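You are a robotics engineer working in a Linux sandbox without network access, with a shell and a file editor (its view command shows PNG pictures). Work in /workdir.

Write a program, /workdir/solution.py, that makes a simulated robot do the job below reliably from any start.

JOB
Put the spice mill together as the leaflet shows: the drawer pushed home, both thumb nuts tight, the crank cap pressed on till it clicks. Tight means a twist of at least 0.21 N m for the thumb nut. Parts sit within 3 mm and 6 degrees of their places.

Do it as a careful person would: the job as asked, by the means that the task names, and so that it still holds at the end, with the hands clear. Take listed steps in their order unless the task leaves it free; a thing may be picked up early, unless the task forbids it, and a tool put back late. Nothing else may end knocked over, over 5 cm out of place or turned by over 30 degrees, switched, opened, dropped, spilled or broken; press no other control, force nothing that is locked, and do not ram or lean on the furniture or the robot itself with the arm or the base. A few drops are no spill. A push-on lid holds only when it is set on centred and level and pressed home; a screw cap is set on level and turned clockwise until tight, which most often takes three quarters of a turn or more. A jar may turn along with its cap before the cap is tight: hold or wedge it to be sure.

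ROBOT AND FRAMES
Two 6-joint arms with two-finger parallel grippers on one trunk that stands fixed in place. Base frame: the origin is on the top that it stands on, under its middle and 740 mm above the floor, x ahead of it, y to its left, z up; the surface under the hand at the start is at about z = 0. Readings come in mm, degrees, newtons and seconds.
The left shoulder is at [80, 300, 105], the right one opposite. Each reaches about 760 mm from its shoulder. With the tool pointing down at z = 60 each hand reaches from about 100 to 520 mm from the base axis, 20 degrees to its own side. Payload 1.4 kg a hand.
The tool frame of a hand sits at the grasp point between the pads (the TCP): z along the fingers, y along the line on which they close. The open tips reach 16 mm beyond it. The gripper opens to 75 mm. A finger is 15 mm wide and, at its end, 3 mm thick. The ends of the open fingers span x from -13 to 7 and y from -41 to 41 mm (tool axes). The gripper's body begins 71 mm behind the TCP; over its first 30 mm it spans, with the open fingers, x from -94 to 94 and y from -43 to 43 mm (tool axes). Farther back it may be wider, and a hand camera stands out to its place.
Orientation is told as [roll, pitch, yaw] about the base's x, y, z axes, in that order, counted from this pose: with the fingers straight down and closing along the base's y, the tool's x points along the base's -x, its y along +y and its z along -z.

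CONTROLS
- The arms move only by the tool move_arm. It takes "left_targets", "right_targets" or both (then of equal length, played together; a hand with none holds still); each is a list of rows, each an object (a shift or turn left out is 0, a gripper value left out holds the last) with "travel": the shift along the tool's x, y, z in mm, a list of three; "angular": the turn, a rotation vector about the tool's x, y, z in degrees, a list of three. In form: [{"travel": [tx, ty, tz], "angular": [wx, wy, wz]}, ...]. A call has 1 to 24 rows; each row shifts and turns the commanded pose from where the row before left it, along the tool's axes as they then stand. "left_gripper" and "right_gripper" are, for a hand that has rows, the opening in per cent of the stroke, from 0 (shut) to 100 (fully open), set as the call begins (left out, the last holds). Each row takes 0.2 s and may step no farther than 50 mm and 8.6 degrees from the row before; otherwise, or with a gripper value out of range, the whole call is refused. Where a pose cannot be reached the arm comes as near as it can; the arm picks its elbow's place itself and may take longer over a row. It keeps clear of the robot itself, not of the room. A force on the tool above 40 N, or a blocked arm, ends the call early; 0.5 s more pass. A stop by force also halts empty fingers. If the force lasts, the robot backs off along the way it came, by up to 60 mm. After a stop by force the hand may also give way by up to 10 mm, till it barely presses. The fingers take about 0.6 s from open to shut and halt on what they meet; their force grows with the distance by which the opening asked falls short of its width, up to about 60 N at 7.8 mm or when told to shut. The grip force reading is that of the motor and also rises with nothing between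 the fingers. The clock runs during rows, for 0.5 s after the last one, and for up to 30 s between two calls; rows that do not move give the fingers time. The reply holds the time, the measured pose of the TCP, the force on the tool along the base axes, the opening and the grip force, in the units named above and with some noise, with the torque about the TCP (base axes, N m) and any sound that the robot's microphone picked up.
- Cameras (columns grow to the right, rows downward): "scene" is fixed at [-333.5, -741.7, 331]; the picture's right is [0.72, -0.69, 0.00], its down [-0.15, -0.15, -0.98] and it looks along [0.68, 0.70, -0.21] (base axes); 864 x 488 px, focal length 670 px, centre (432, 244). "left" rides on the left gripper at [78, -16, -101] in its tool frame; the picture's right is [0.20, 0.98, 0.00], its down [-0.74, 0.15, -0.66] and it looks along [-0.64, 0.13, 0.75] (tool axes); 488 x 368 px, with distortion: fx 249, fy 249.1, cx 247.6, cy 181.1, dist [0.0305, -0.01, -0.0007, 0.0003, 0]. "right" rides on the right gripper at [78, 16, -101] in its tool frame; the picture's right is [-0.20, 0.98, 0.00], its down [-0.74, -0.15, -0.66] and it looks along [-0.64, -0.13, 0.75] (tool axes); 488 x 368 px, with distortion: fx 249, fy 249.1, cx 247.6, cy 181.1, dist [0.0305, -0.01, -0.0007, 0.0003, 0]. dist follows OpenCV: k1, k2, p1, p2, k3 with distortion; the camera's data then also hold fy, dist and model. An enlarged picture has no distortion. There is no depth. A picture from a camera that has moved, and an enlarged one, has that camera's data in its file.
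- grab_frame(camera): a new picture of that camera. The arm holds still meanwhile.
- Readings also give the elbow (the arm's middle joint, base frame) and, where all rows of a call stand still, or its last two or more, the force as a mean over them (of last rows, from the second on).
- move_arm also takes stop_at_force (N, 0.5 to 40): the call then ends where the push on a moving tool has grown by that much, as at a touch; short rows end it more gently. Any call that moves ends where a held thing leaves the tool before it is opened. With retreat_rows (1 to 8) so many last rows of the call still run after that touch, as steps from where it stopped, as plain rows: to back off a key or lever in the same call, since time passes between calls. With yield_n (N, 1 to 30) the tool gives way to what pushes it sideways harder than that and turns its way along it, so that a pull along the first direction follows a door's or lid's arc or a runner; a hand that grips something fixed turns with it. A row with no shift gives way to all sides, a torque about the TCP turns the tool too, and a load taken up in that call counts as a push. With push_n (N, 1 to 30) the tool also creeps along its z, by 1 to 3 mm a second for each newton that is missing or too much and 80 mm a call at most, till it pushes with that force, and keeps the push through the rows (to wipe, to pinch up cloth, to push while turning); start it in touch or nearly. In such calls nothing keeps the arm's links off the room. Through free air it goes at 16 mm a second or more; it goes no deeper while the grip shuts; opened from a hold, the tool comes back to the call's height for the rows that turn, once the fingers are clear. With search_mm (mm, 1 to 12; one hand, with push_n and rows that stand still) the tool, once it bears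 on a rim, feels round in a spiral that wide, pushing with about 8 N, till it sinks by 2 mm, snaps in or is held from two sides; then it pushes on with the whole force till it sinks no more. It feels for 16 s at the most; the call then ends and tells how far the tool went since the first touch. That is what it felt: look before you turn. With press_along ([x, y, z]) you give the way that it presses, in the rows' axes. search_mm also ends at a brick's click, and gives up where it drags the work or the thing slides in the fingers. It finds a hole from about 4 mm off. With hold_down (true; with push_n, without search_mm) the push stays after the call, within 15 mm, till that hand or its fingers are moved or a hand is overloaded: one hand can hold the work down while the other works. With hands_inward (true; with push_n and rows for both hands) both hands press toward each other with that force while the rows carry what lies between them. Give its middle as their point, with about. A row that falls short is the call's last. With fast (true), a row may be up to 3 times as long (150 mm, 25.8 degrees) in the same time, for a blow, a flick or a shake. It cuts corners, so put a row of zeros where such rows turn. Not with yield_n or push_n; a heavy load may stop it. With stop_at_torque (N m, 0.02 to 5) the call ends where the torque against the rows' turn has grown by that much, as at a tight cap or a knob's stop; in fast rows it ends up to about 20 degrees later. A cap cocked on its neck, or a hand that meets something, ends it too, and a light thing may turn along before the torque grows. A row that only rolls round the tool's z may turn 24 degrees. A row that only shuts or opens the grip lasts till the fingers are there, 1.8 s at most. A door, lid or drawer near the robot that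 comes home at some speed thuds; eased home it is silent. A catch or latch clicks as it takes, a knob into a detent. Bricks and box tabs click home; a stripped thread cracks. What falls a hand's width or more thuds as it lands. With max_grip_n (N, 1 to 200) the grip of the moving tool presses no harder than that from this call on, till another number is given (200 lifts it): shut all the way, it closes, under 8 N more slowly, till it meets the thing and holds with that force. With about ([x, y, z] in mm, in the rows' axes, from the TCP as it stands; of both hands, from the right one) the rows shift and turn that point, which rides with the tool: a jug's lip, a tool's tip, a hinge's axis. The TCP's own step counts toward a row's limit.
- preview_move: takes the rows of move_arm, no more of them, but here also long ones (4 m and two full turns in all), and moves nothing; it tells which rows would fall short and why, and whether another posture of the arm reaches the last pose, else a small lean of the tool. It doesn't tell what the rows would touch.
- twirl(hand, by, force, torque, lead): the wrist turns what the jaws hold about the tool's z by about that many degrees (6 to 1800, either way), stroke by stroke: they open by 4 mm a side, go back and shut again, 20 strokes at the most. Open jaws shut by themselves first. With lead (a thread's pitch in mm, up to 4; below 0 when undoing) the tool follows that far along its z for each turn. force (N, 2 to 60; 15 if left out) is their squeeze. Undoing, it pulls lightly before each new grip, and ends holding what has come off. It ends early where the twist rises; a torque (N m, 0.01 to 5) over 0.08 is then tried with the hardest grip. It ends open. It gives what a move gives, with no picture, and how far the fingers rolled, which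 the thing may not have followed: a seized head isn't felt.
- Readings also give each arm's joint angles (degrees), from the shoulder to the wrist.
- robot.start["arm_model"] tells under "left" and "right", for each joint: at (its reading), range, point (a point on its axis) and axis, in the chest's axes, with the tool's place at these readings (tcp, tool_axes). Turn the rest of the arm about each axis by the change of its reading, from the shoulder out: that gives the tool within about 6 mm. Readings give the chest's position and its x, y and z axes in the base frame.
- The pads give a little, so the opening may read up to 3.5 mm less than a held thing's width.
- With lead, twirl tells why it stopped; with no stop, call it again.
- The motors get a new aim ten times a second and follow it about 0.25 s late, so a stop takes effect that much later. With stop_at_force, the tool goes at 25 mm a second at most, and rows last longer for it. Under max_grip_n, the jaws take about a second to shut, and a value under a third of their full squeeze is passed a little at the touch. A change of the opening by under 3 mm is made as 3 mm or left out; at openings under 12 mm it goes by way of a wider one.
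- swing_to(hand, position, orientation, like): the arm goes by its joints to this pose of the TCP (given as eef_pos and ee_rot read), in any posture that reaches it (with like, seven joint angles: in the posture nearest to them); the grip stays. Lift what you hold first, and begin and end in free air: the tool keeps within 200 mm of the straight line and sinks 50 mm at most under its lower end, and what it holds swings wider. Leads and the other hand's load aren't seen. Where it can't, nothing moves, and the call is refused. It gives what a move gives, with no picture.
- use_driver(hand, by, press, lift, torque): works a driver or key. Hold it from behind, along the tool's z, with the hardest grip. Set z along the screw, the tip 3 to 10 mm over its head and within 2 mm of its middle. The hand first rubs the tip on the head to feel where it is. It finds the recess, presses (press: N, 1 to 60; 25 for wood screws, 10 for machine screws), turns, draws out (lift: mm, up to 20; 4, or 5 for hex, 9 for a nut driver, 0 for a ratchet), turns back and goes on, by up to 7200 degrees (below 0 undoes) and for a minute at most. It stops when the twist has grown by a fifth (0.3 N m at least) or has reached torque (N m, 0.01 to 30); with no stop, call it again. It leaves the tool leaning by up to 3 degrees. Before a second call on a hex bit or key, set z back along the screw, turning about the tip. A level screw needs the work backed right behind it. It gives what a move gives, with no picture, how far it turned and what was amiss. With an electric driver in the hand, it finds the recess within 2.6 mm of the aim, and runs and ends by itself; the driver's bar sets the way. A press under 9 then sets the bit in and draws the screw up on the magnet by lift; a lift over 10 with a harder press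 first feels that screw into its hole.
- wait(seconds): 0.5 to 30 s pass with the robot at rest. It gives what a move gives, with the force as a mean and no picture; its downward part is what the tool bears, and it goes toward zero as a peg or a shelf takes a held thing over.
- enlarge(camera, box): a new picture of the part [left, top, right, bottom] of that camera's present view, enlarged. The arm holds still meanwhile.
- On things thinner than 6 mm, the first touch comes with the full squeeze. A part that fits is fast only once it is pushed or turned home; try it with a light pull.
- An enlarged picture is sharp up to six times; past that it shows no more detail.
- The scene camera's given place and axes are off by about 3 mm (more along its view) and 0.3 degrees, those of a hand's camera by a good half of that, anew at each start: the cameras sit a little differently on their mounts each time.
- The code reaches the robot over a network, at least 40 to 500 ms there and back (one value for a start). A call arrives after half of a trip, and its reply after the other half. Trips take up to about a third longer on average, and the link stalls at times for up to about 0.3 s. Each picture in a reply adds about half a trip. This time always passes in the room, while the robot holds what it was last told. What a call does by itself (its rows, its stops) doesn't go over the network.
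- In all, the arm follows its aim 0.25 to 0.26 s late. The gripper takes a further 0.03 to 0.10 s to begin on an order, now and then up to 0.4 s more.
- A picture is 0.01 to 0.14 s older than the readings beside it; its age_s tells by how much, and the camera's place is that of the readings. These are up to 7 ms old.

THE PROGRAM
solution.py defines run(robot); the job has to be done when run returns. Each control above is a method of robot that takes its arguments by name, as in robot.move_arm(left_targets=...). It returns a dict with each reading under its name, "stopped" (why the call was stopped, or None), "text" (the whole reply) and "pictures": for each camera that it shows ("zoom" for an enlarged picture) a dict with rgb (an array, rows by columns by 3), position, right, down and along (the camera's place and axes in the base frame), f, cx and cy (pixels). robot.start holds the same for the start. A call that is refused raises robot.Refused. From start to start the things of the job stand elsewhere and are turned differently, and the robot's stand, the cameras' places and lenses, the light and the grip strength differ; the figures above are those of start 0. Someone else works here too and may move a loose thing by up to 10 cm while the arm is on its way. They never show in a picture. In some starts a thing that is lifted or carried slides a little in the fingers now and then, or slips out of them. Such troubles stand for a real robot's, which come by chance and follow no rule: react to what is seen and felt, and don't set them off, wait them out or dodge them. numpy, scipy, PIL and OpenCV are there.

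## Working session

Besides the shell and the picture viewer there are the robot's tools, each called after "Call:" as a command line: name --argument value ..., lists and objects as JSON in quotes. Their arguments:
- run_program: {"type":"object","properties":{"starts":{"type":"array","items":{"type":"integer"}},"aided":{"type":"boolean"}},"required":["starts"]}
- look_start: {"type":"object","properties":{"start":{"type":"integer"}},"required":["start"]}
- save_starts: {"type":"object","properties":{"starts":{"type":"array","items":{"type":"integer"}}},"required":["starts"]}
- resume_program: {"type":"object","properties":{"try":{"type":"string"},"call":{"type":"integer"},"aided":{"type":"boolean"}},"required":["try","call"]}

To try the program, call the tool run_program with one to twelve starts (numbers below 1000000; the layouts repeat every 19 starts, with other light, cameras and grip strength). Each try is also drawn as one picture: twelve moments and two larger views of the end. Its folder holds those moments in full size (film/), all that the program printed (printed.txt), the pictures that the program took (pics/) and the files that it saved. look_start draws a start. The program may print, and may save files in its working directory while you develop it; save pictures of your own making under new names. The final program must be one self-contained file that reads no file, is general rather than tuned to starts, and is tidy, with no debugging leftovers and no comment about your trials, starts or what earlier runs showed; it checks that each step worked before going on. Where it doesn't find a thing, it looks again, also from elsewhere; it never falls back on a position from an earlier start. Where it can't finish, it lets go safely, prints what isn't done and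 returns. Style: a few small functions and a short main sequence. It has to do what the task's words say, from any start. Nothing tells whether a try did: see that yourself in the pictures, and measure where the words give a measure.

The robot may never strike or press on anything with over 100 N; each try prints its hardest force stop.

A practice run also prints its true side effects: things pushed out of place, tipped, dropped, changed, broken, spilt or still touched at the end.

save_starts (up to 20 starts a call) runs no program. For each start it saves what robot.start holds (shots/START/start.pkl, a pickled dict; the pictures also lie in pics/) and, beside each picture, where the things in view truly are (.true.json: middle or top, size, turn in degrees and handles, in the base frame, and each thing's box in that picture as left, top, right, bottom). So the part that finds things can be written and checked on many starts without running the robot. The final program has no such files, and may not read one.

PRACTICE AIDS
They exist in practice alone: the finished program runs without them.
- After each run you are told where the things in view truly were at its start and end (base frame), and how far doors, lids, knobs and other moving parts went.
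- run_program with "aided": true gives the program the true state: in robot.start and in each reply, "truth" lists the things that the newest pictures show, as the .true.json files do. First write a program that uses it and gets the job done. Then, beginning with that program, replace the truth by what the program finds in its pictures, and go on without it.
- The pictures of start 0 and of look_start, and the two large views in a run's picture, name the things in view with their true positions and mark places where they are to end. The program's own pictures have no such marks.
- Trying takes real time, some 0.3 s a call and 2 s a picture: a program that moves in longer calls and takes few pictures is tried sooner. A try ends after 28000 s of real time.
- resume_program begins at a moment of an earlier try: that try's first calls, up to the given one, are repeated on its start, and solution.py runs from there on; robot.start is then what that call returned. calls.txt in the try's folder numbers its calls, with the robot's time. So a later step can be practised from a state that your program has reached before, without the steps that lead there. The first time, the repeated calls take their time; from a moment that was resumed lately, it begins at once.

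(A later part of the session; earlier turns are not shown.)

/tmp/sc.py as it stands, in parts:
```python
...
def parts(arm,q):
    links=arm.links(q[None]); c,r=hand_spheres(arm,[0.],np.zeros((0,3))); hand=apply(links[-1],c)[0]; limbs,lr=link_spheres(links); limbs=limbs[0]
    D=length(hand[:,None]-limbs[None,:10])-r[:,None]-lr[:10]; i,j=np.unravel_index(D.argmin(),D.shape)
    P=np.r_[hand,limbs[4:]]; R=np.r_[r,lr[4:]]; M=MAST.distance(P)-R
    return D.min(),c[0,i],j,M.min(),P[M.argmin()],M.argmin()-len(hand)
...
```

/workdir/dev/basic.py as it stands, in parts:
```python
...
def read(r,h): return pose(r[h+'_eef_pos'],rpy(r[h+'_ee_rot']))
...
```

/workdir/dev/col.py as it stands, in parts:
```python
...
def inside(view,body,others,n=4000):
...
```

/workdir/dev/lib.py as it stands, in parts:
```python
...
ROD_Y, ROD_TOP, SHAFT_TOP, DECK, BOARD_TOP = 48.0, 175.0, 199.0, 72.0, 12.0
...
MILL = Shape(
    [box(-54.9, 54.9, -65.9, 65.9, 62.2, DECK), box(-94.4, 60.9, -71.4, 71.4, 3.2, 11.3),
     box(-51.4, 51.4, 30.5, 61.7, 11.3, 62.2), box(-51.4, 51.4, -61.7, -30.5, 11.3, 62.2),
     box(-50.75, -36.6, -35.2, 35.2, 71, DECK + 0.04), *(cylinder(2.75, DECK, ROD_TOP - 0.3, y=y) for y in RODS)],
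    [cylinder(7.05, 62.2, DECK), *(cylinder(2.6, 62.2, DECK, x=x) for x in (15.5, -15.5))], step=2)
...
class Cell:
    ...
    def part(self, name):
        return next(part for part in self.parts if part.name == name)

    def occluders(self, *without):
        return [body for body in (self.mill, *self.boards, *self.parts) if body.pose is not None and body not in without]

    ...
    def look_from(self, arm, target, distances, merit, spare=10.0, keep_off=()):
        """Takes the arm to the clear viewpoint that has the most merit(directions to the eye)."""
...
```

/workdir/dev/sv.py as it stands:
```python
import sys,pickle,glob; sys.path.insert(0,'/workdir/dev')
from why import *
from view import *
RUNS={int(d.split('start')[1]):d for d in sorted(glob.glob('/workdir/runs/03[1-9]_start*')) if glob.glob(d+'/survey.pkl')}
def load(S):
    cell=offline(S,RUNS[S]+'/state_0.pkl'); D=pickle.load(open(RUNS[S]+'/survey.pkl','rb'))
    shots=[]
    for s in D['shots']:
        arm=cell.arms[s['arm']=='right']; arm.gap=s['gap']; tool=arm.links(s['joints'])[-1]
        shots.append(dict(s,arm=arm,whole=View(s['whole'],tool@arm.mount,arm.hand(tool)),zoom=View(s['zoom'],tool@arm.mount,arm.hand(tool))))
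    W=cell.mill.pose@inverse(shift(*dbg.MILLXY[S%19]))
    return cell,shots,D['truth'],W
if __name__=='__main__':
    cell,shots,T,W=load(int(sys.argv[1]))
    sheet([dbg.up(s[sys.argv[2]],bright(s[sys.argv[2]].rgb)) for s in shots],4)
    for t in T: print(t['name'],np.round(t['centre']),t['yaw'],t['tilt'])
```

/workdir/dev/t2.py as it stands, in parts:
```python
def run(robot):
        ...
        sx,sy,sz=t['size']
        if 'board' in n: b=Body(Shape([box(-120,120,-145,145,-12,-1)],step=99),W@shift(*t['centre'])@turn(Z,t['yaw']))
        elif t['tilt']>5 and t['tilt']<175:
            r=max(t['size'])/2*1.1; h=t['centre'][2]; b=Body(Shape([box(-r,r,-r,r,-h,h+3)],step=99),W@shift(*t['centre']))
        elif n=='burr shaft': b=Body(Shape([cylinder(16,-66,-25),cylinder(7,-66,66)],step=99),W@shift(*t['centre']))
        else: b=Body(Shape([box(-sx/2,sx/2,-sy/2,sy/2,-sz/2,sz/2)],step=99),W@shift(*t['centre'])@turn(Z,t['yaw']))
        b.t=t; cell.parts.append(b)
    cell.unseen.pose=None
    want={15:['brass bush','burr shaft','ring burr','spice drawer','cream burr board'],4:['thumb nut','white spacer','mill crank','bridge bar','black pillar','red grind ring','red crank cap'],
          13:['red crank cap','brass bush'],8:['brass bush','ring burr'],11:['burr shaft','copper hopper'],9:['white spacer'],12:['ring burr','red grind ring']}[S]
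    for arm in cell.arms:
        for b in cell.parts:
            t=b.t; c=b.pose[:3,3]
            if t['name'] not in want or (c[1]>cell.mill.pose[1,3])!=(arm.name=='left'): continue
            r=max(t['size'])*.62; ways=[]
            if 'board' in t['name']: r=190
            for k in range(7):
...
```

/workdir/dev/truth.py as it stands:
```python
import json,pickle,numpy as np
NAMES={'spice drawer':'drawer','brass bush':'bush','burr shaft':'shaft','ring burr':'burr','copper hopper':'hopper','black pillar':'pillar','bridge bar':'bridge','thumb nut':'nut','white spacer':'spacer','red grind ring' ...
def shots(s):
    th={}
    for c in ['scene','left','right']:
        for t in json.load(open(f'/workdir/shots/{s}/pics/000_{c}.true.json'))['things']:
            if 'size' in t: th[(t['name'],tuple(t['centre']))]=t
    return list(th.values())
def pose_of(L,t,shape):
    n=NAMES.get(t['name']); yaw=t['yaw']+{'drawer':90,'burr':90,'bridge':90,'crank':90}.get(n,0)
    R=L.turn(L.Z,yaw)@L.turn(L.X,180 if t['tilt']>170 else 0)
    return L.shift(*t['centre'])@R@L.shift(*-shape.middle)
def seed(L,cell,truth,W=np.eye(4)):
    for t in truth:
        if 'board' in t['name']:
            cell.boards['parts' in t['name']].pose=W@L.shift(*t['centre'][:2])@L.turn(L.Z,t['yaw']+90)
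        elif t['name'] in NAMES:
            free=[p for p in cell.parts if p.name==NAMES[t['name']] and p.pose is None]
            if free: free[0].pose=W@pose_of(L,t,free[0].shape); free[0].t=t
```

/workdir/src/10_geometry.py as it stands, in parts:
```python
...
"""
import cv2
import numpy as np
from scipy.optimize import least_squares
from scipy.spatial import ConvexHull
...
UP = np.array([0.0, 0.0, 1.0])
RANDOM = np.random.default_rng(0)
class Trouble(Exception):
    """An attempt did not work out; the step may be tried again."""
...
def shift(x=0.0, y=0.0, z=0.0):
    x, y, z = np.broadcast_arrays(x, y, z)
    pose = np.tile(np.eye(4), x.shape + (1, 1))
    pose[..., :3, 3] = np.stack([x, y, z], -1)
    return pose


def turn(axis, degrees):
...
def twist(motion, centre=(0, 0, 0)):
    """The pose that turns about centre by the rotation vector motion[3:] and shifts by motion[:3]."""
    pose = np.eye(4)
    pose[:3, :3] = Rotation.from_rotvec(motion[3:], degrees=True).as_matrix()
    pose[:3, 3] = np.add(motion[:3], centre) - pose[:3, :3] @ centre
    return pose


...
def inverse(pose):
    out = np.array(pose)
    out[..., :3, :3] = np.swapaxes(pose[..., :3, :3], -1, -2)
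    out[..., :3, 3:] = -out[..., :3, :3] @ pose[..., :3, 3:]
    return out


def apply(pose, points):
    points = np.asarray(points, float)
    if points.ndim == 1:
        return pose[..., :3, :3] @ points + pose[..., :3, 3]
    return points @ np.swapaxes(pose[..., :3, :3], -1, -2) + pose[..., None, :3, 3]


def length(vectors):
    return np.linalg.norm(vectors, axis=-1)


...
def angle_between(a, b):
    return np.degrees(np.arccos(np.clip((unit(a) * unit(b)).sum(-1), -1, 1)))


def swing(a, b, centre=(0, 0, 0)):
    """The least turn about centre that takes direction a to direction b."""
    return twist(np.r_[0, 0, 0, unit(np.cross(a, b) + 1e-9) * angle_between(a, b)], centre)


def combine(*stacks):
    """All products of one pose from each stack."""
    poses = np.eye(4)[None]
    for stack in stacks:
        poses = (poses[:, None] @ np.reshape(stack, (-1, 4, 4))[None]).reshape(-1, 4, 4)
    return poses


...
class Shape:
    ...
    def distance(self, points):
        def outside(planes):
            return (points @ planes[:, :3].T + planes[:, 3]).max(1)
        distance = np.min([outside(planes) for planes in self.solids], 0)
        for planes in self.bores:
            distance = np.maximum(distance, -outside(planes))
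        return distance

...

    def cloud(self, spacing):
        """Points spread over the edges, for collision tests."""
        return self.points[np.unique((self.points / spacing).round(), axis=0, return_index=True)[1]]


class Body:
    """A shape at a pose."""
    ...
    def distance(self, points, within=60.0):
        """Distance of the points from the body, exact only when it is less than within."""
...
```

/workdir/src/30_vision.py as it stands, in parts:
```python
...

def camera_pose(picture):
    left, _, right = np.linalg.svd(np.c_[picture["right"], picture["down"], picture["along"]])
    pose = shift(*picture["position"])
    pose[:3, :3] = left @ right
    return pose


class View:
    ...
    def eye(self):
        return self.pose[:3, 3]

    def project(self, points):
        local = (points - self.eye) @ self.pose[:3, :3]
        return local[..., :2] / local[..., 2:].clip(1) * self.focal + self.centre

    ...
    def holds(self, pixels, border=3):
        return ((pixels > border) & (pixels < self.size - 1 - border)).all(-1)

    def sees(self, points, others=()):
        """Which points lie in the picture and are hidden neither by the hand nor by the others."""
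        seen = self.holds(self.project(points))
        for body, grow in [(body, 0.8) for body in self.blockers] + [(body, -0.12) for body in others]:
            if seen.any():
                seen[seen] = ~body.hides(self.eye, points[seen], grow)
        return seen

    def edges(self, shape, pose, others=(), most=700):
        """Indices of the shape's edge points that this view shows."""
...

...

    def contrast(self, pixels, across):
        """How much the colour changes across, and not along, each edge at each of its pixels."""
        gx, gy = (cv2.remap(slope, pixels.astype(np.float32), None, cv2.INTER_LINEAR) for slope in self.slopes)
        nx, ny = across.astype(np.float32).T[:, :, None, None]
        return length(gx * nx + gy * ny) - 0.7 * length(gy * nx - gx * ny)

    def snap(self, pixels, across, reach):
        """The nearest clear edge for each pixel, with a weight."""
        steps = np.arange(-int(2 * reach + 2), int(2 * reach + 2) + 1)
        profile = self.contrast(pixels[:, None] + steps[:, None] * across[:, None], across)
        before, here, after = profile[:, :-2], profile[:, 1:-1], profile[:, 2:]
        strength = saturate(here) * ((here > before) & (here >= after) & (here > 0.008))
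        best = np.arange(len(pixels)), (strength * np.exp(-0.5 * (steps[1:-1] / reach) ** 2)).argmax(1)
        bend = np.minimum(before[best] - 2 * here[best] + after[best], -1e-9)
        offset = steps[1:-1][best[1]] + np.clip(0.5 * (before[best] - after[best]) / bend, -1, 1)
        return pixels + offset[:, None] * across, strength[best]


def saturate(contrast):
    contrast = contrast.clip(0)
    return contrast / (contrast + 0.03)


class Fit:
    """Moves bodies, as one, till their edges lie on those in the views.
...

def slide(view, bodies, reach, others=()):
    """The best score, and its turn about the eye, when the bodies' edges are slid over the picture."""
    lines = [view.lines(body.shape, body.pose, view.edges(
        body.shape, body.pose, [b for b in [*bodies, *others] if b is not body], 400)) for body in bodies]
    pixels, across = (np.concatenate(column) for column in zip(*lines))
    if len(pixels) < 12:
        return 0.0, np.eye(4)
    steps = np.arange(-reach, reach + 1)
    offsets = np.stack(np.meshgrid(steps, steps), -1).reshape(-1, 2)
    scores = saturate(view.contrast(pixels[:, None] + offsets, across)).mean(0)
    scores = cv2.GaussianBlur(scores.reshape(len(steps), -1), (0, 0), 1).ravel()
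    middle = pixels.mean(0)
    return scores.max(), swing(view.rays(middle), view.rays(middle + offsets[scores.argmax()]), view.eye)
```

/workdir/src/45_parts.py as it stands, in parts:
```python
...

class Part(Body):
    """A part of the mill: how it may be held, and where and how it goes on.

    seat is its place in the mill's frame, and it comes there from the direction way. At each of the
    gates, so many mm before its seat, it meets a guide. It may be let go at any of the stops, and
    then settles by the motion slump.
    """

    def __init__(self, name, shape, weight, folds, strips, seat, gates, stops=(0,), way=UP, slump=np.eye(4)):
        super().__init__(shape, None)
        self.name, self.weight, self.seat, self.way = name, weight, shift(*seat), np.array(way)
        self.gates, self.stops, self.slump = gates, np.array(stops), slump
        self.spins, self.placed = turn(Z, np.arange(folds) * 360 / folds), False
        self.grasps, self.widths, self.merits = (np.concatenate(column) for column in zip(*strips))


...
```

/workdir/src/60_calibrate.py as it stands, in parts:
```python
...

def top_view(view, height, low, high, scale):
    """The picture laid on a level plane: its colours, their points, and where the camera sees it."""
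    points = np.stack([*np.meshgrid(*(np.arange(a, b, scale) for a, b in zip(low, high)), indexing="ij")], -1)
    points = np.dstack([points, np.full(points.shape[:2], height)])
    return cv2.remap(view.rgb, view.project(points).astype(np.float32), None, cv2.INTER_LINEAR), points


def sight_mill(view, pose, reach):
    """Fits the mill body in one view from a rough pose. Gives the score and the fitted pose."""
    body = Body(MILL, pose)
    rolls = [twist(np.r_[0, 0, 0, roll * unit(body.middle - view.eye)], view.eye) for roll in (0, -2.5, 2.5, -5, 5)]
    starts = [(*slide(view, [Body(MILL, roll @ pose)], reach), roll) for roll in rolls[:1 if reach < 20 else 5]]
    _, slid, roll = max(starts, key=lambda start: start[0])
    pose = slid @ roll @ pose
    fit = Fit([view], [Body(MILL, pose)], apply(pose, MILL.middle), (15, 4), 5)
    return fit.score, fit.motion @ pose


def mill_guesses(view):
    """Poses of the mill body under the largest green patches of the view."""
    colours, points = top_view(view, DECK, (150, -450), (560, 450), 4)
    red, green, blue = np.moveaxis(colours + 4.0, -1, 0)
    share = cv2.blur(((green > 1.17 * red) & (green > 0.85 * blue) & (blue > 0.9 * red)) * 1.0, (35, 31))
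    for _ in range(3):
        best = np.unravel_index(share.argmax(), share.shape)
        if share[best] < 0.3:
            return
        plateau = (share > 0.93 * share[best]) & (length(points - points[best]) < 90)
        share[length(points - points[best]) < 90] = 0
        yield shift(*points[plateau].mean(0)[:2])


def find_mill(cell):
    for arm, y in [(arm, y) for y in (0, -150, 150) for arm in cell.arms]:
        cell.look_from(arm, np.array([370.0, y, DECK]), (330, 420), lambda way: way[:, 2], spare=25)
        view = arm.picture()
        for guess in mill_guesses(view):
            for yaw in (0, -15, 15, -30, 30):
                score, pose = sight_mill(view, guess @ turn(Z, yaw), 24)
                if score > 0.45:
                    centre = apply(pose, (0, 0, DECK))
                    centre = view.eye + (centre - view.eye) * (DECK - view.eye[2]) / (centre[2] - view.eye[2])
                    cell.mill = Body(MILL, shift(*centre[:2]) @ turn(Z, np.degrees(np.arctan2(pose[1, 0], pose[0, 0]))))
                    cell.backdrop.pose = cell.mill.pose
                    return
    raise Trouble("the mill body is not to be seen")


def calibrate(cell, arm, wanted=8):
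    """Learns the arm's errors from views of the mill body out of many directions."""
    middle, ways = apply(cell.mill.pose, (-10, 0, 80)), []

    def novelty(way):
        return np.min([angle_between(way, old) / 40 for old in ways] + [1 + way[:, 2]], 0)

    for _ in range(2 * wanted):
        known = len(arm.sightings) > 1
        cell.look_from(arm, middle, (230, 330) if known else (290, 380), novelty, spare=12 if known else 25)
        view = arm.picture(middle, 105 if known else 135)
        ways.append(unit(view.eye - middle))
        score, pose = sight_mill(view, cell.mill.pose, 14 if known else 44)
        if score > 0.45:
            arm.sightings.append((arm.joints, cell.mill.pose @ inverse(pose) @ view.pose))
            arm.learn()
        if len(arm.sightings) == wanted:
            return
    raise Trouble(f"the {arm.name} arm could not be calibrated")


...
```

View /tmp/a.png

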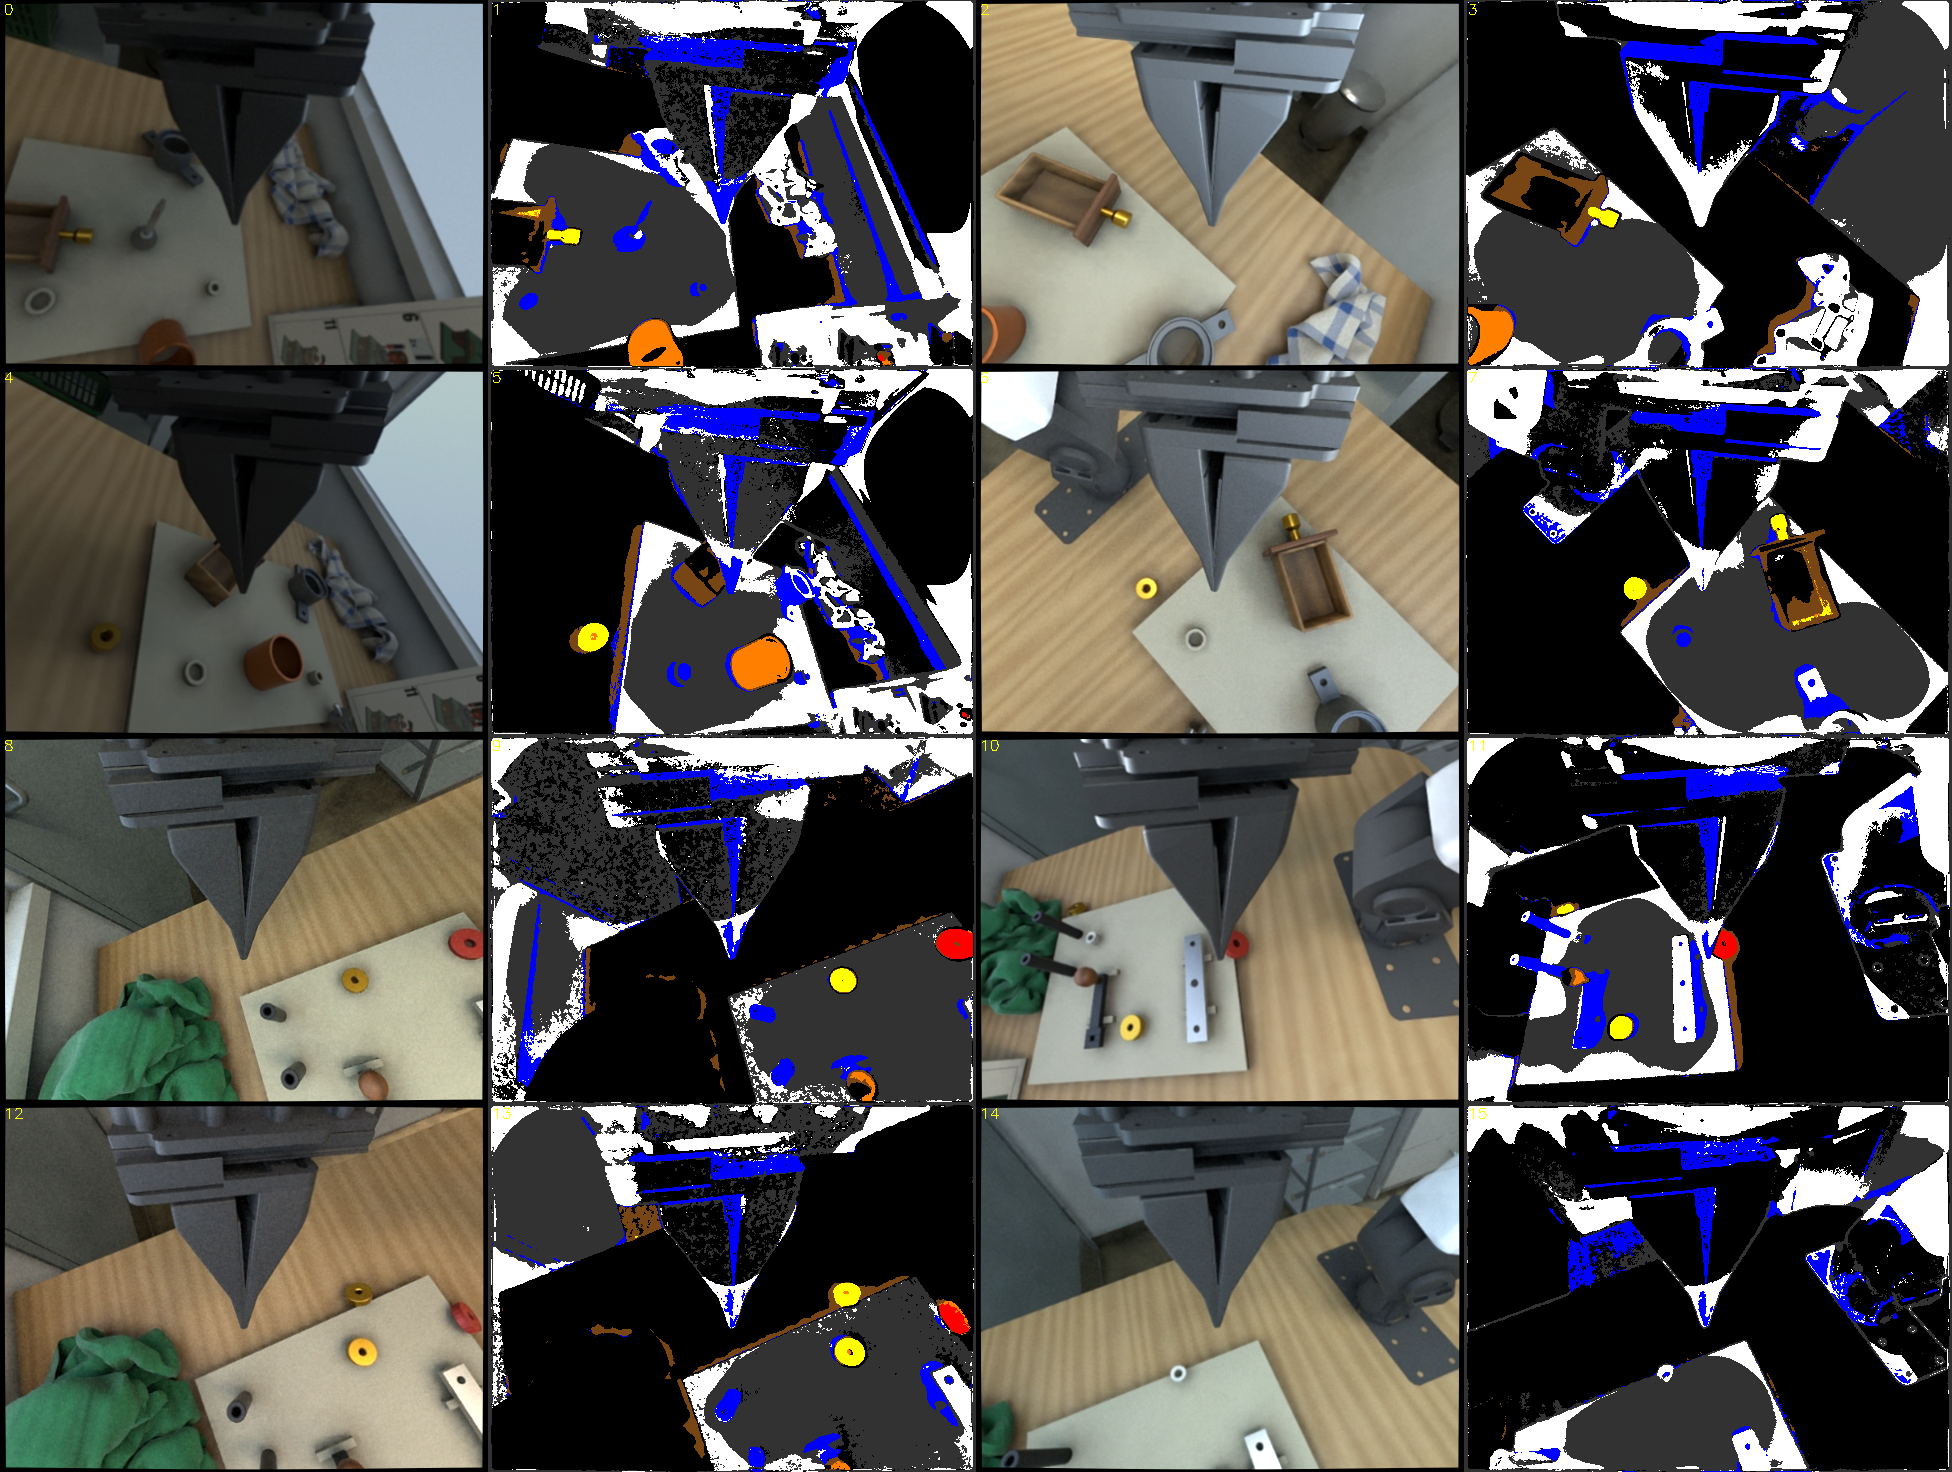

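```bash
cd /workdir; python3 - <<'E'
def sub(f,a,b,n=1):
    s=open(f).read(); assert a in s,(f,a); open(f,'w').write(s.replace(a,b,n))
sub('src/10_geometry.py','import cv2\n','from functools import cached_property\n\nimport cv2\n')
sub('src/10_geometry.py','from scipy.optimize','from numpy.lib.stride_tricks import sliding_window_view\nfrom scipy.optimize')
V='src/30_vision.py'
s=open(V).read()
s=s[:s.index('def slide(')]+'''def sweep(maps, layers, pixels, reach):
    """The mean of the maps, which have a margin, at these layers and pixels, for all shifts up to reach."""
    windows = sliding_window_view(maps, (2 * reach + 1,) * 2, (1, 2))
    column, row = (pixels.round().astype(int) + MARGIN - reach).clip(0, np.array(windows.shape[2:0:-1]) - 1).T
    return windows[layers, row, column].mean(0)


def slide(view, bodies, reach, others=()):
    """The best score, and its turn about the eye, when the bodies' edges are slid over the picture."""
    lines = [view.lines(body.shape, body.pose, view.edges(
        body.shape, body.pose, [b for b in [*bodies, *others] if b is not body], 400)) for body in bodies]
    pixels, across = (np.concatenate(column) for column in zip(*lines))
    if len(pixels) < 12:
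        return 0.0, np.eye(4)
    scores = view.match(pixels, across, min(reach, MARGIN))
    return scores.max(), view.best_turn(scores, pixels.mean(0))
'''
s=s.replace('''def camera_pose(picture):''','''MARGIN = 100


def with_margin(maps):
    return np.pad(np.float32(maps), ((0, 0), (MARGIN, MARGIN), (MARGIN, MARGIN)))


def camera_pose(picture):''')
s=s.replace('''    def contrast(self, pixels, across):
        """How much the colour changes across, and not along, each edge at each of its pixels."""
        gx, gy = (cv2.remap(slope, pixels.astype(np.float32), None, cv2.INTER_LINEAR) for slope in self.slopes)
        nx, ny = across.astype(np.float32).T[:, :, None, None]
        return length(gx * nx + gy * ny) - 0.7 * length(gy * nx - gx * ny)
''','''    @cached_property
    def edge_maps(self):
        """How clear an edge is at each pixel, for eight directions across it."""
        angles = np.arange(8, dtype=np.float32) * np.pi / 8
        return with_margin([cv2.GaussianBlur(saturate(contrast(*self.slopes, np.cos(a), np.sin(a))), (0, 0), 1) for a in angles])

    def match(self, pixels, across, reach):
        """How well edges through these pixels match the picture, for all shifts up to reach."""
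        return sweep(self.edge_maps, (np.arctan2(across[:, 1], across[:, 0]) * 8 / np.pi).round().astype(int) % 8, pixels, reach)

    def best_turn(self, scores, pixel):
        """The turn about the eye that moves the pixel by the shift with the best score."""
        offset = np.array(divmod(scores.argmax(), len(scores)))[::-1] - len(scores) // 2
        return swing(self.rays(pixel), self.rays(pixel + offset), self.eye)
''')
s=s.replace('''        profile = self.contrast(pixels[:, None] + steps[:, None] * across[:, None], across)
''','''        spots = np.float32(pixels[:, None] + steps[:, None] * across[:, None])
        slopes = (cv2.remap(slope, spots, None, cv2.INTER_LINEAR) for slope in self.slopes)
        profile = contrast(*slopes, *np.float32(across.T[:, :, None, None]))
''')
s=s.replace('''def saturate(contrast):
    contrast = contrast.clip(0)
    return contrast / (contrast + 0.03)
''','''def contrast(gx, gy, nx, ny):
    """How much the colour, with slopes gx and gy, changes in the direction n and not at right angles to it."""
    return length(gx * nx + gy * ny) - 0.7 * length(gy * nx - gx * ny)


def saturate(change):
    return change.clip(0) / (change.clip(0) + 0.03)
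''')
open(V,'w').write(s)
sub('src/10_geometry.py','''    def cloud(self, spacing):''','''    @cached_property
    def core(self):
        """Points spread through the inside."""
        points = RANDOM.uniform(self.low, self.high, (4000, 3))
        return points[self.distance(points) < -1][:60]

    def cloud(self, spacing):''')
open('src/65_survey.py','w').write('''

# ---------------------------------------------------------------- finding the parts

# Ranges of log(red / green), log(blue / green) and log(green / that of the bright surroundings).
PAINTS = {"hopper": ((0.3, 1.1), (-1.8, -0.25), (-3, 1)), "drawer": ((0.1, 0.55), (-0.8, -0.1), (-3, -0.35)),
          "ring": ((0.5, 2), (-0.4, 0.3), (-3, 1)), "cap": ((0.5, 2), (-0.4, 0.3), (-3, 1)),
          "nut": ((-0.05, 0.45), (-3, -0.55), (-3, 2)), "bush": ((-0.05, 0.45), (-3, -0.55), (-3, 2)),
          "crank": ((-0.3, 0.6), (-0.8, 0.3), (-4, -0.55)), "pillar": ((-0.3, 0.15), (-0.25, 0.3), (-4, -0.7)),
          "burr": ((-0.3, 0.06), (-0.12, 0.3), (-2, 0)), "shaft": ((-0.2, 0.13), (-0.25, 0.2), (-1.4, -0.25)),
          "bridge": ((-0.25, 0.08), (-0.13, 0.3), (-0.7, 2)), "spacer": ((-0.2, 0.1), (-0.2, 0.2), (-0.75, 2))}
CREAM, OAK = ((-0.12, 0.08), (-0.21, 0.03), (-0.6, 0.5)), ((0.08, 0.3), (-0.5, -0.18), (-1, 0.5))
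WORK_LOW, WORK_HIGH = np.array([115.0, -720.0]), np.array([570.0, 720.0])


class Survey:
    """A whole picture of the table, in which the boards and the parts are sought."""

    def __init__(self, cell, arm):
        self.cell, self.arm, self.view = cell, arm, arm.picture()
        view = self.view
        rays = view.rays(np.dstack(np.meshgrid(*map(np.arange, view.size))))
        self.points = view.eye + rays * ((BOARD_TOP - view.eye[Z]) / rays[..., Z:].clip(None, -0.01))
        self.free = np.uint8(((self.points[..., :2] > WORK_LOW) & (self.points[..., :2] < WORK_HIGH)).all(-1))
        for body in [*view.blockers, *cell.occluders(*cell.boards)]:
            self.cover(body.pose, body.shape.pieces)
        red, green, blue = np.moveaxis(np.log(cv2.GaussianBlur(view.rgb, (0, 0), 0.8) + 3.0), -1, 0)
        self.tones = np.dstack([red - green, blue - green, green - np.percentile(np.r_[green[self.free > 0], 0], 80)])

    def cover(self, pose, pieces):
        """Leaves the pixels of these pieces out of the search."""
        for corners in pieces:
            outline = cv2.convexHull(np.int32(self.view.project(apply(pose, corners)).clip(-9999, 9999)))
            cv2.fillConvexPoly(self.free, outline, 0)
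            cv2.polylines(self.free, [outline], True, 0, 4)

    def painted(self, paint):
        low, high = np.transpose(paint)
        return np.float32(((self.tones > low) & (self.tones < high)).all(-1) * self.free)

    def find_board(self, board, side):
        view, mill = self.view, self.cell.mill.pose
        points = level_grid(BOARD_TOP, (100, mill[Y, 3] + 300 * side - 220), (600, mill[Y, 3] + 300 * side + 220), 4)
        evidence = cv2.remap(self.painted(CREAM) - self.painted(OAK), np.float32(view.project(points)), None, cv2.INTER_LINEAR)
        share = cv2.blur(evidence, (60, 72), borderType=cv2.BORDER_CONSTANT)
        poses = shift(*points[share >= share.max() - 0.003].mean(0)[:2]) @ turn(Z, np.arange(-12, 13, 2))
        slides = [slide(view, [Body(board.shape, pose)], 16) for pose in poses]
        best = np.argmax([score for score, _ in slides])
        body = Body(board.shape, slides[best][1] @ poses[best])
        fit = Fit([view], [body], body.middle, (6, 1), 5)
        note("board", side, share.max(), fit.score)
        if share.max() > 0.5 and fit.score > 0.3:
            board.pose = set_level(view, fit.motion @ body.pose, BOARD_TOP)

    def candidates(self, part):
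        """Points where there are corners or curves amid the part's colour."""
        busy = np.array([cv2.blur(edges * self.free, (19, 19)) for edges in self.view.edge_maps[:, MARGIN:-MARGIN, MARGIN:-MARGIN]])
        promise = np.minimum(busy[:4], busy[4:]).max(0) * cv2.blur(self.painted(PAINTS[part.name]), (13, 13))
        for _ in range(3):
            point = self.points.reshape(-1, 3)[promise.argmax()]
            if promise.max() > 0.012:
                yield point
            promise[length(self.points - point) < part.shape.size / 2 + 5] = 0

    def guesses(self, part, point):
        """A score and a pose near the point for each way that the part may lie."""
        view, shape, paint = self.view, part.shape, with_margin([self.painted(PAINTS[part.name])])
        reach, ray = min(view.pixels(0.4 * shape.size + 8, point), MARGIN), point - view.eye
        for attitude in part.attitudes:
            corners = apply(attitude, np.concatenate(shape.pieces))
            middle = apply(attitude, shape.core).mean(0)
            pose = shift(*point + ray / ray[Z] * (middle[Z] - corners[:, Z].min() - 2) - middle) @ attitude
            pixels, across = view.lines(shape, pose, shape.outline(apply(inverse(pose), view.eye), 110))
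            scores = view.match(pixels, across, reach) * (0.3 + 0.7 * sweep(paint, 0, view.project(apply(pose, shape.core)), reach))
            yield scores.max(), view.best_turn(scores, pixels.mean(0)) @ pose

    def find_part(self, part):
        cell, shape = self.cell, part.shape
        options = [sorted(self.guesses(part, point), key=lambda guess: -guess[0]) for point in self.candidates(part)]
        for guesses in sorted(options, key=lambda guesses: -guesses[0][0])[:2]:
            middle = apply(guesses[0][1], shape.middle)
            if guesses[0][0] < 0.22:
                return
            close = self.arm.picture(middle, 0.5 * shape.size + 8)
            poses = [pose for _, pose in guesses if length(apply(pose, shape.middle) - middle) < 0.3 * shape.size][:10]
            score, pose = best_fit(cell, [close], part, poses, (8, 12), 3)
            score, pose = best_fit(cell, [close], part, [pose], (8, 12), 1.5)
            core = apply(pose, shape.core)
            column, row = np.int32(self.view.project(core).clip(0, self.view.size - 1)).T
            painted = self.painted(PAINTS[part.name])[row, column].mean()
            note("found", part.name, guesses[0][0], score, painted, apply(pose, shape.middle), angle_between(pose[:3, Z], UP), views=[close], part=part, pose=pose)
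            if score > 0.4 and painted > 0.4 and close.sees(core).mean() > 0.85:
                part.pose = settle(cell, close, shape, pose)
                return self.cover(part.pose, shape.pieces)


def best_fit(cell, views, part, poses, spread, doubt):
    """The score and the pose of the best fit of the part that begins at one of the poses."""
    fits = [Fit(views, [Body(part.shape, pose)], apply(pose, part.shape.middle), spread, doubt, cell.occluders(part)) for pose in poses]
    best = np.argmax([fit.score for fit in fits])
    return fits[best].score, fits[best].motion @ poses[best]


def ground(cell, points):
    """The height of the table or the board under each point."""
    on_board = [(abs(apply(inverse(board.pose), points)[..., :2]) < board.shape.high[:2] - 1).all(-1)
                for board in cell.boards if board.pose is not None]
    return BOARD_TOP * np.any(on_board, 0)


def settle(cell, view, shape, pose):
    """Stands a part that is nearly upright straight, and moves it along the line of sight onto the ground."""
    middle, plumb = apply(pose, shape.middle), UP * np.sign(pose[Z, Z])
    if angle_between(pose[:3, Z], plumb) < 5:
        pose = swing(pose[:3, Z], plumb, middle) @ pose
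    points, ray = apply(pose, shape.points), middle - view.eye
    sunk = (ground(cell, points) - points[:, Z]).max()
    note("sunk", sunk)
    return shift(*ray / ray[Z] * sunk) @ pose if abs(sunk) < 6 else pose
''')
C='src/60_calibrate.py'
s=open(C).read()
a=s.index('def top_view'); b=s.index('def sight_mill')
s=s[:a]+'''def level_grid(height, low, high, step):
    """Points on a level plane, as an array of rows along x and columns along y."""
    x, y = np.meshgrid(*(np.arange(a, b, step) for a, b in zip(low, high)), indexing="ij")
    return np.dstack([x, y, np.full(x.shape, height)])


def set_level(view, pose, height):
    """The level pose on the table whose face at this height lies on the same line of sight as that of pose."""
    ray = apply(pose, height * UP) - view.eye
    x, y, _ = view.eye + ray * (height - view.eye[Z]) / ray[Z]
    return shift(x, y) @ turn(Z, np.degrees(np.arctan2(pose[1, 0], pose[0, 0])))


'''+s[b:]
s=s.replace('''    colours, points = top_view(view, DECK, (150, -450), (560, 450), 4)
''','''    points = level_grid(DECK, (150, -450), (560, 450), 4)
    colours = cv2.remap(view.rgb, np.float32(view.project(points)), None, cv2.INTER_LINEAR)
''')
a=s.index('def find_mill'); b=s.index('def calibrate')
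s=s[:a]+'''def find_mill(cell, arm):
    """Looks along the table for the mill body, and again at it if it lies at the picture's edge."""
    spots = [(370.0, y) for y in (0, -170, 170, -80, 80, 0)]
    for _ in range(8):
        if not spots:
            break
        cell.look_from(arm, np.array([*spots.pop(0), DECK]), (330, 420), lambda way: way[:, Z], spare=25)
        view = arm.picture()
        for guess in mill_guesses(view):
            fits = (sight_mill(view, guess @ turn(Z, yaw), 24) for yaw in (0, -15, 15, -30, 30))
            pose = next((pose for score, pose in fits if score > 0.45), None)
            if pose is not None and view.sees(apply(pose, MILL.points)).mean() > 0.85:
                return set_level(view, pose, DECK)
    raise Trouble("the mill body is not to be seen")


'''+s[b:]
open(C,'w').write(s)
P='src/45_parts.py'
sub(P,'''        self.grasps, self.widths''','''        self.attitudes = attitudes(shape, folds, name in REVERSIBLE)
        self.grasps, self.widths''')
sub(P,'''class Part(Body):''','''REVERSIBLE = ("hopper", "pillar", "bridge", "spacer", "ring")


def attitudes(shape, folds, reversible):
    """Turns that stand for all the ways in which a part with this symmetry may lie."""
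    if folds < 3:
        leans = [twist((0, 0, 0, 16 * np.cos(a), 16 * np.sin(a), 0)) for a in np.radians(np.arange(0, 360, 60))]
        return combine([np.eye(4), *leans], turn(Z, np.arange(0, 360 / folds, 7.5)))
    count = int(max(0.05 * shape.size ** 2, 120))
    tilts = np.degrees(np.arccos(np.linspace(1, -1, count)))
    return (turn(Z, 137.5 * np.arange(count)) @ turn(Y, tilts))[tilts < (97 if reversible else 181)]


class Part(Body):''')
E
cat > dev/sv2.py <<'E'
from sv import *
import truth,time
from scipy.spatial.transform import Rotation
def go(S,verbose=False):
    cell,shots,T,W=load(S); log=[]
    def note(*a,**k):
        log.append(' '.join(f'{x:.2f}' if isinstance(x,(float,np.floating)) else str(np.round(x,0)) if isinstance(x,np.ndarray) else str(x) for x in a))
    L.note=note; t0=time.process_time()
    for s in shots:
        arm=s['arm']; side=1 if arm.name=='left' else -1; board=cell.boards[side<0]
        def picture(target=None,radius=0):
            if target is not None:
                z=s['zoom']; r=z.pixels(radius-10,target)
                if z.holds(z.project(target),r): return z
            return s['whole']
        arm.picture=picture; sv=Survey(cell,arm); log.append(f'-- {arm.name} {s["k"]}')
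        if board.pose is None: sv.find_board(board,side)
        if board.pose is None: continue
        sv.cover(board.pose,board.shape.pieces[1:])
        for name in PAINTS:
            for p in cell.parts:
                if p.name==name and p.pose is None and (cell.parts.index(p)<5)==(side>0): sv.find_part(p)
    out=[]
    for b,n in zip(cell.boards,('burr board','parts board')):
        t=[t for t in T if n in t['name']][0]
        out.append('board -' if b.pose is None else f"board {np.round((inverse(W)@b.pose)[:2,3]-t['centre'][:2]).astype(int)}")
    for p in cell.parts:
        ts=[t for t in T if truth.NAMES.get(t['name'])==p.name]
        if p.pose is None: out.append(f'{p.name} MISSING'); continue
        m=apply(inverse(W),p.middle); t=min(ts,key=lambda t:length(m-t['centre'])); e=m-t['centre']; tilt=angle_between(p.pose[:3,2],UP)
        dt=min(abs(tilt-t['tilt']),abs(180-tilt-t['tilt']) if p.name in REVERSIBLE else 999)
        if length(e)>5 or dt>5 or verbose: out.append(f"{p.name} {np.round(e).astype(int)} tilt {tilt:.0f}/{t['tilt']}")
    print(S,f'{time.process_time()-t0:.0f}s',' | '.join(out),flush=True)
    open(f'/tmp/sv{S}.txt','w').write('\n'.join(log))
if __name__=='__main__':
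    for S in sys.argv[1:]: go(int(S))
E
python3 dev/build.py; cd dev; export OMP_NUM_THREADS=1 OPENBLAS_NUM_THREADS=1; (python3 sv2.py 2 11 & python3 sv2.py 7 0; wait); cat /tmp/sv2.txt
```

```text
1501 lines
7 56s board [2 1] | board [0 1] | bush [96 91  4] tilt 66/0 | shaft [-38 146  -8] tilt 31/0 | burr [ 2  4 -9] tilt 0/0 | pillar [-245 -199  -19] tilt 51/0 | pillar [-309 -228    2] tilt 53/0 | bridge [272 130 -14] tilt 11/0 | nut [0 1 1] tilt 6/0 | spacer [66 49  4] tilt 57/0 | cap MISSING
0 36s board - | board [5 0] | drawer MISSING | bush MISSING | shaft MISSING | burr MISSING | hopper MISSING | pillar [ 5 -5 -6] tilt 0/0 | pillar [ 10 -14 -23] tilt 44/0 | bridge [ 1 -8  3] tilt 9/0 | spacer [138 210  14] tilt 63/90 | crank [173 582  -4] tilt 22/0
2 115s board [-2  0] | board [-3  0] | drawer [ 10  10 -19] tilt 6/0 | bush [ 91 102   7] tilt 74/0 | shaft [-4 -4  0] tilt 0/0 | burr [  0   5 -13] tilt 9/12 | hopper [  5  -1 -10] tilt 26/27 | pillar [-314 -353  -10] tilt 67/0 | bridge [268 221 -10] tilt 20/0 | nut [1 0 2] tilt 18/0 | spacer [-233   77    4] tilt 66/0 | ring [0 1 1] tilt 44/39 | crank [  93 -516  -15] tilt 18/0
11 133s board [1 1] | board [-2  3] | drawer [-1  6 -7] tilt 6/0 | shaft [-73  45  53] tilt 55/102 | burr [  1   1 -10] tilt 0/0 | hopper [1 5 5] tilt 14/0 | pillar [ 4  6 -7] tilt 0/0 | bridge [-1  2  7] tilt 15/0 | spacer [-2 22  4] tilt 66/0 | ring [2 1 7] tilt 0/0 | crank [ 8 11 -8] tilt 0/0
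-- left 0
board 1 0.73 0.63
found hopper 0.40 0.50 0.50 [386. 275.  44.] 82.46
found hopper 0.37 0.50 0.52 [387. 277.  33.] 86.40
found drawer 0.26 0.47 0.60 [246. 407.  31.] 6.82
found bush 0.69 0.54 0.97 [295. 407.  16.] 73.98
sunk 7.50
found burr 0.45 0.49 0.65 [397. 534.  31.] 19.83
found burr 0.43 0.23 1.00 [400. 485.  41.] 14.53
found shaft 0.53 0.48 0.85 [414. 474.  73.] 34.63
found shaft 0.52 0.50 0.68 [421. 491.  52.] 38.33
-- left 1
found drawer 0.22 0.24 0.47 [329. 553.  44.] 17.78
found burr 0.56 0.44 0.90 [398. 543.  17.] 9.16
sunk 14.18
found shaft 0.34 0.25 0.55 [420. 519.  83.] 19.22
found shaft 0.30 0.36 0.28 [302. 417.  71.] 159.22
-- left 2
found drawer 0.22 0.15 0.17 [148. 438.  37.] 11.21
found shaft 0.33 0.37 0.37 [387. 485.  65.] 31.28
found shaft 0.33 0.30 0.82 [370. 663.  54.] 48.62
-- left 3
found hopper 0.72 0.53 0.98 [398. 278.  23.] 26.30
sunk 9.40
found drawer 0.42 0.34 0.87 [217. 407.  31.] 0.84
found drawer 0.40 0.63 0.58 [250. 406.  29.] 0.78
found shaft 0.59 0.52 0.95 [359. 399.  79.] 1.76
sunk -0.77
-- left 4
found drawer 0.55 0.49 0.75 [258. 415.  16.] 5.85
sunk 23.25
-- left 5
-- right 0
board -1 0.63 0.45
found ring 0.34 0.31 0.53 [ 371. -201.   24.] 60.98
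found cap 0.73 0.63 0.97 [ 377. -202.   18.] 1.57
sunk 2.93
found nut 0.77 0.70 0.98 [ 398. -262.   16.] 2.21
sunk 3.34
found nut 0.76 0.74 1.00 [ 334. -204.   21.] 17.63
sunk 0.15
found crank 0.49 0.44 1.00 [ 487. -642.   26.] 17.82
sunk 7.69
found pillar 0.38 0.51 0.58 [ 351. -502.   35.] 38.46
found pillar 0.26 0.24 0.22 [ 401. -633.   40.] 73.55
found pillar 0.38 0.51 0.58 [ 351. -502.   35.] 38.46
found pillar 0.26 0.24 0.22 [ 401. -633.   40.] 73.55
found bridge 0.42 0.43 0.43 [529.  85.  10.] 19.60
sunk 3.72
found spacer 0.60 0.39 0.80 [ 408. -673.   24.] 68.14
found spacer 0.57 0.64 0.98 [ 235. -205.   21.] 65.68
sunk 1.37
-- right 1
found pillar 0.66 0.73 0.77 [ 464. -245.   45.] 2.45
sunk 2.68
found pillar 0.49 0.41 0.95 [ 148. -599.   38.] 67.30
sunk -16.67
-- right 2
found ring 0.70 0.59 0.90 [ 210. -181.   19.] 44.06
sunk -3.60
-- right 3
-- right 4
-- right 5
```

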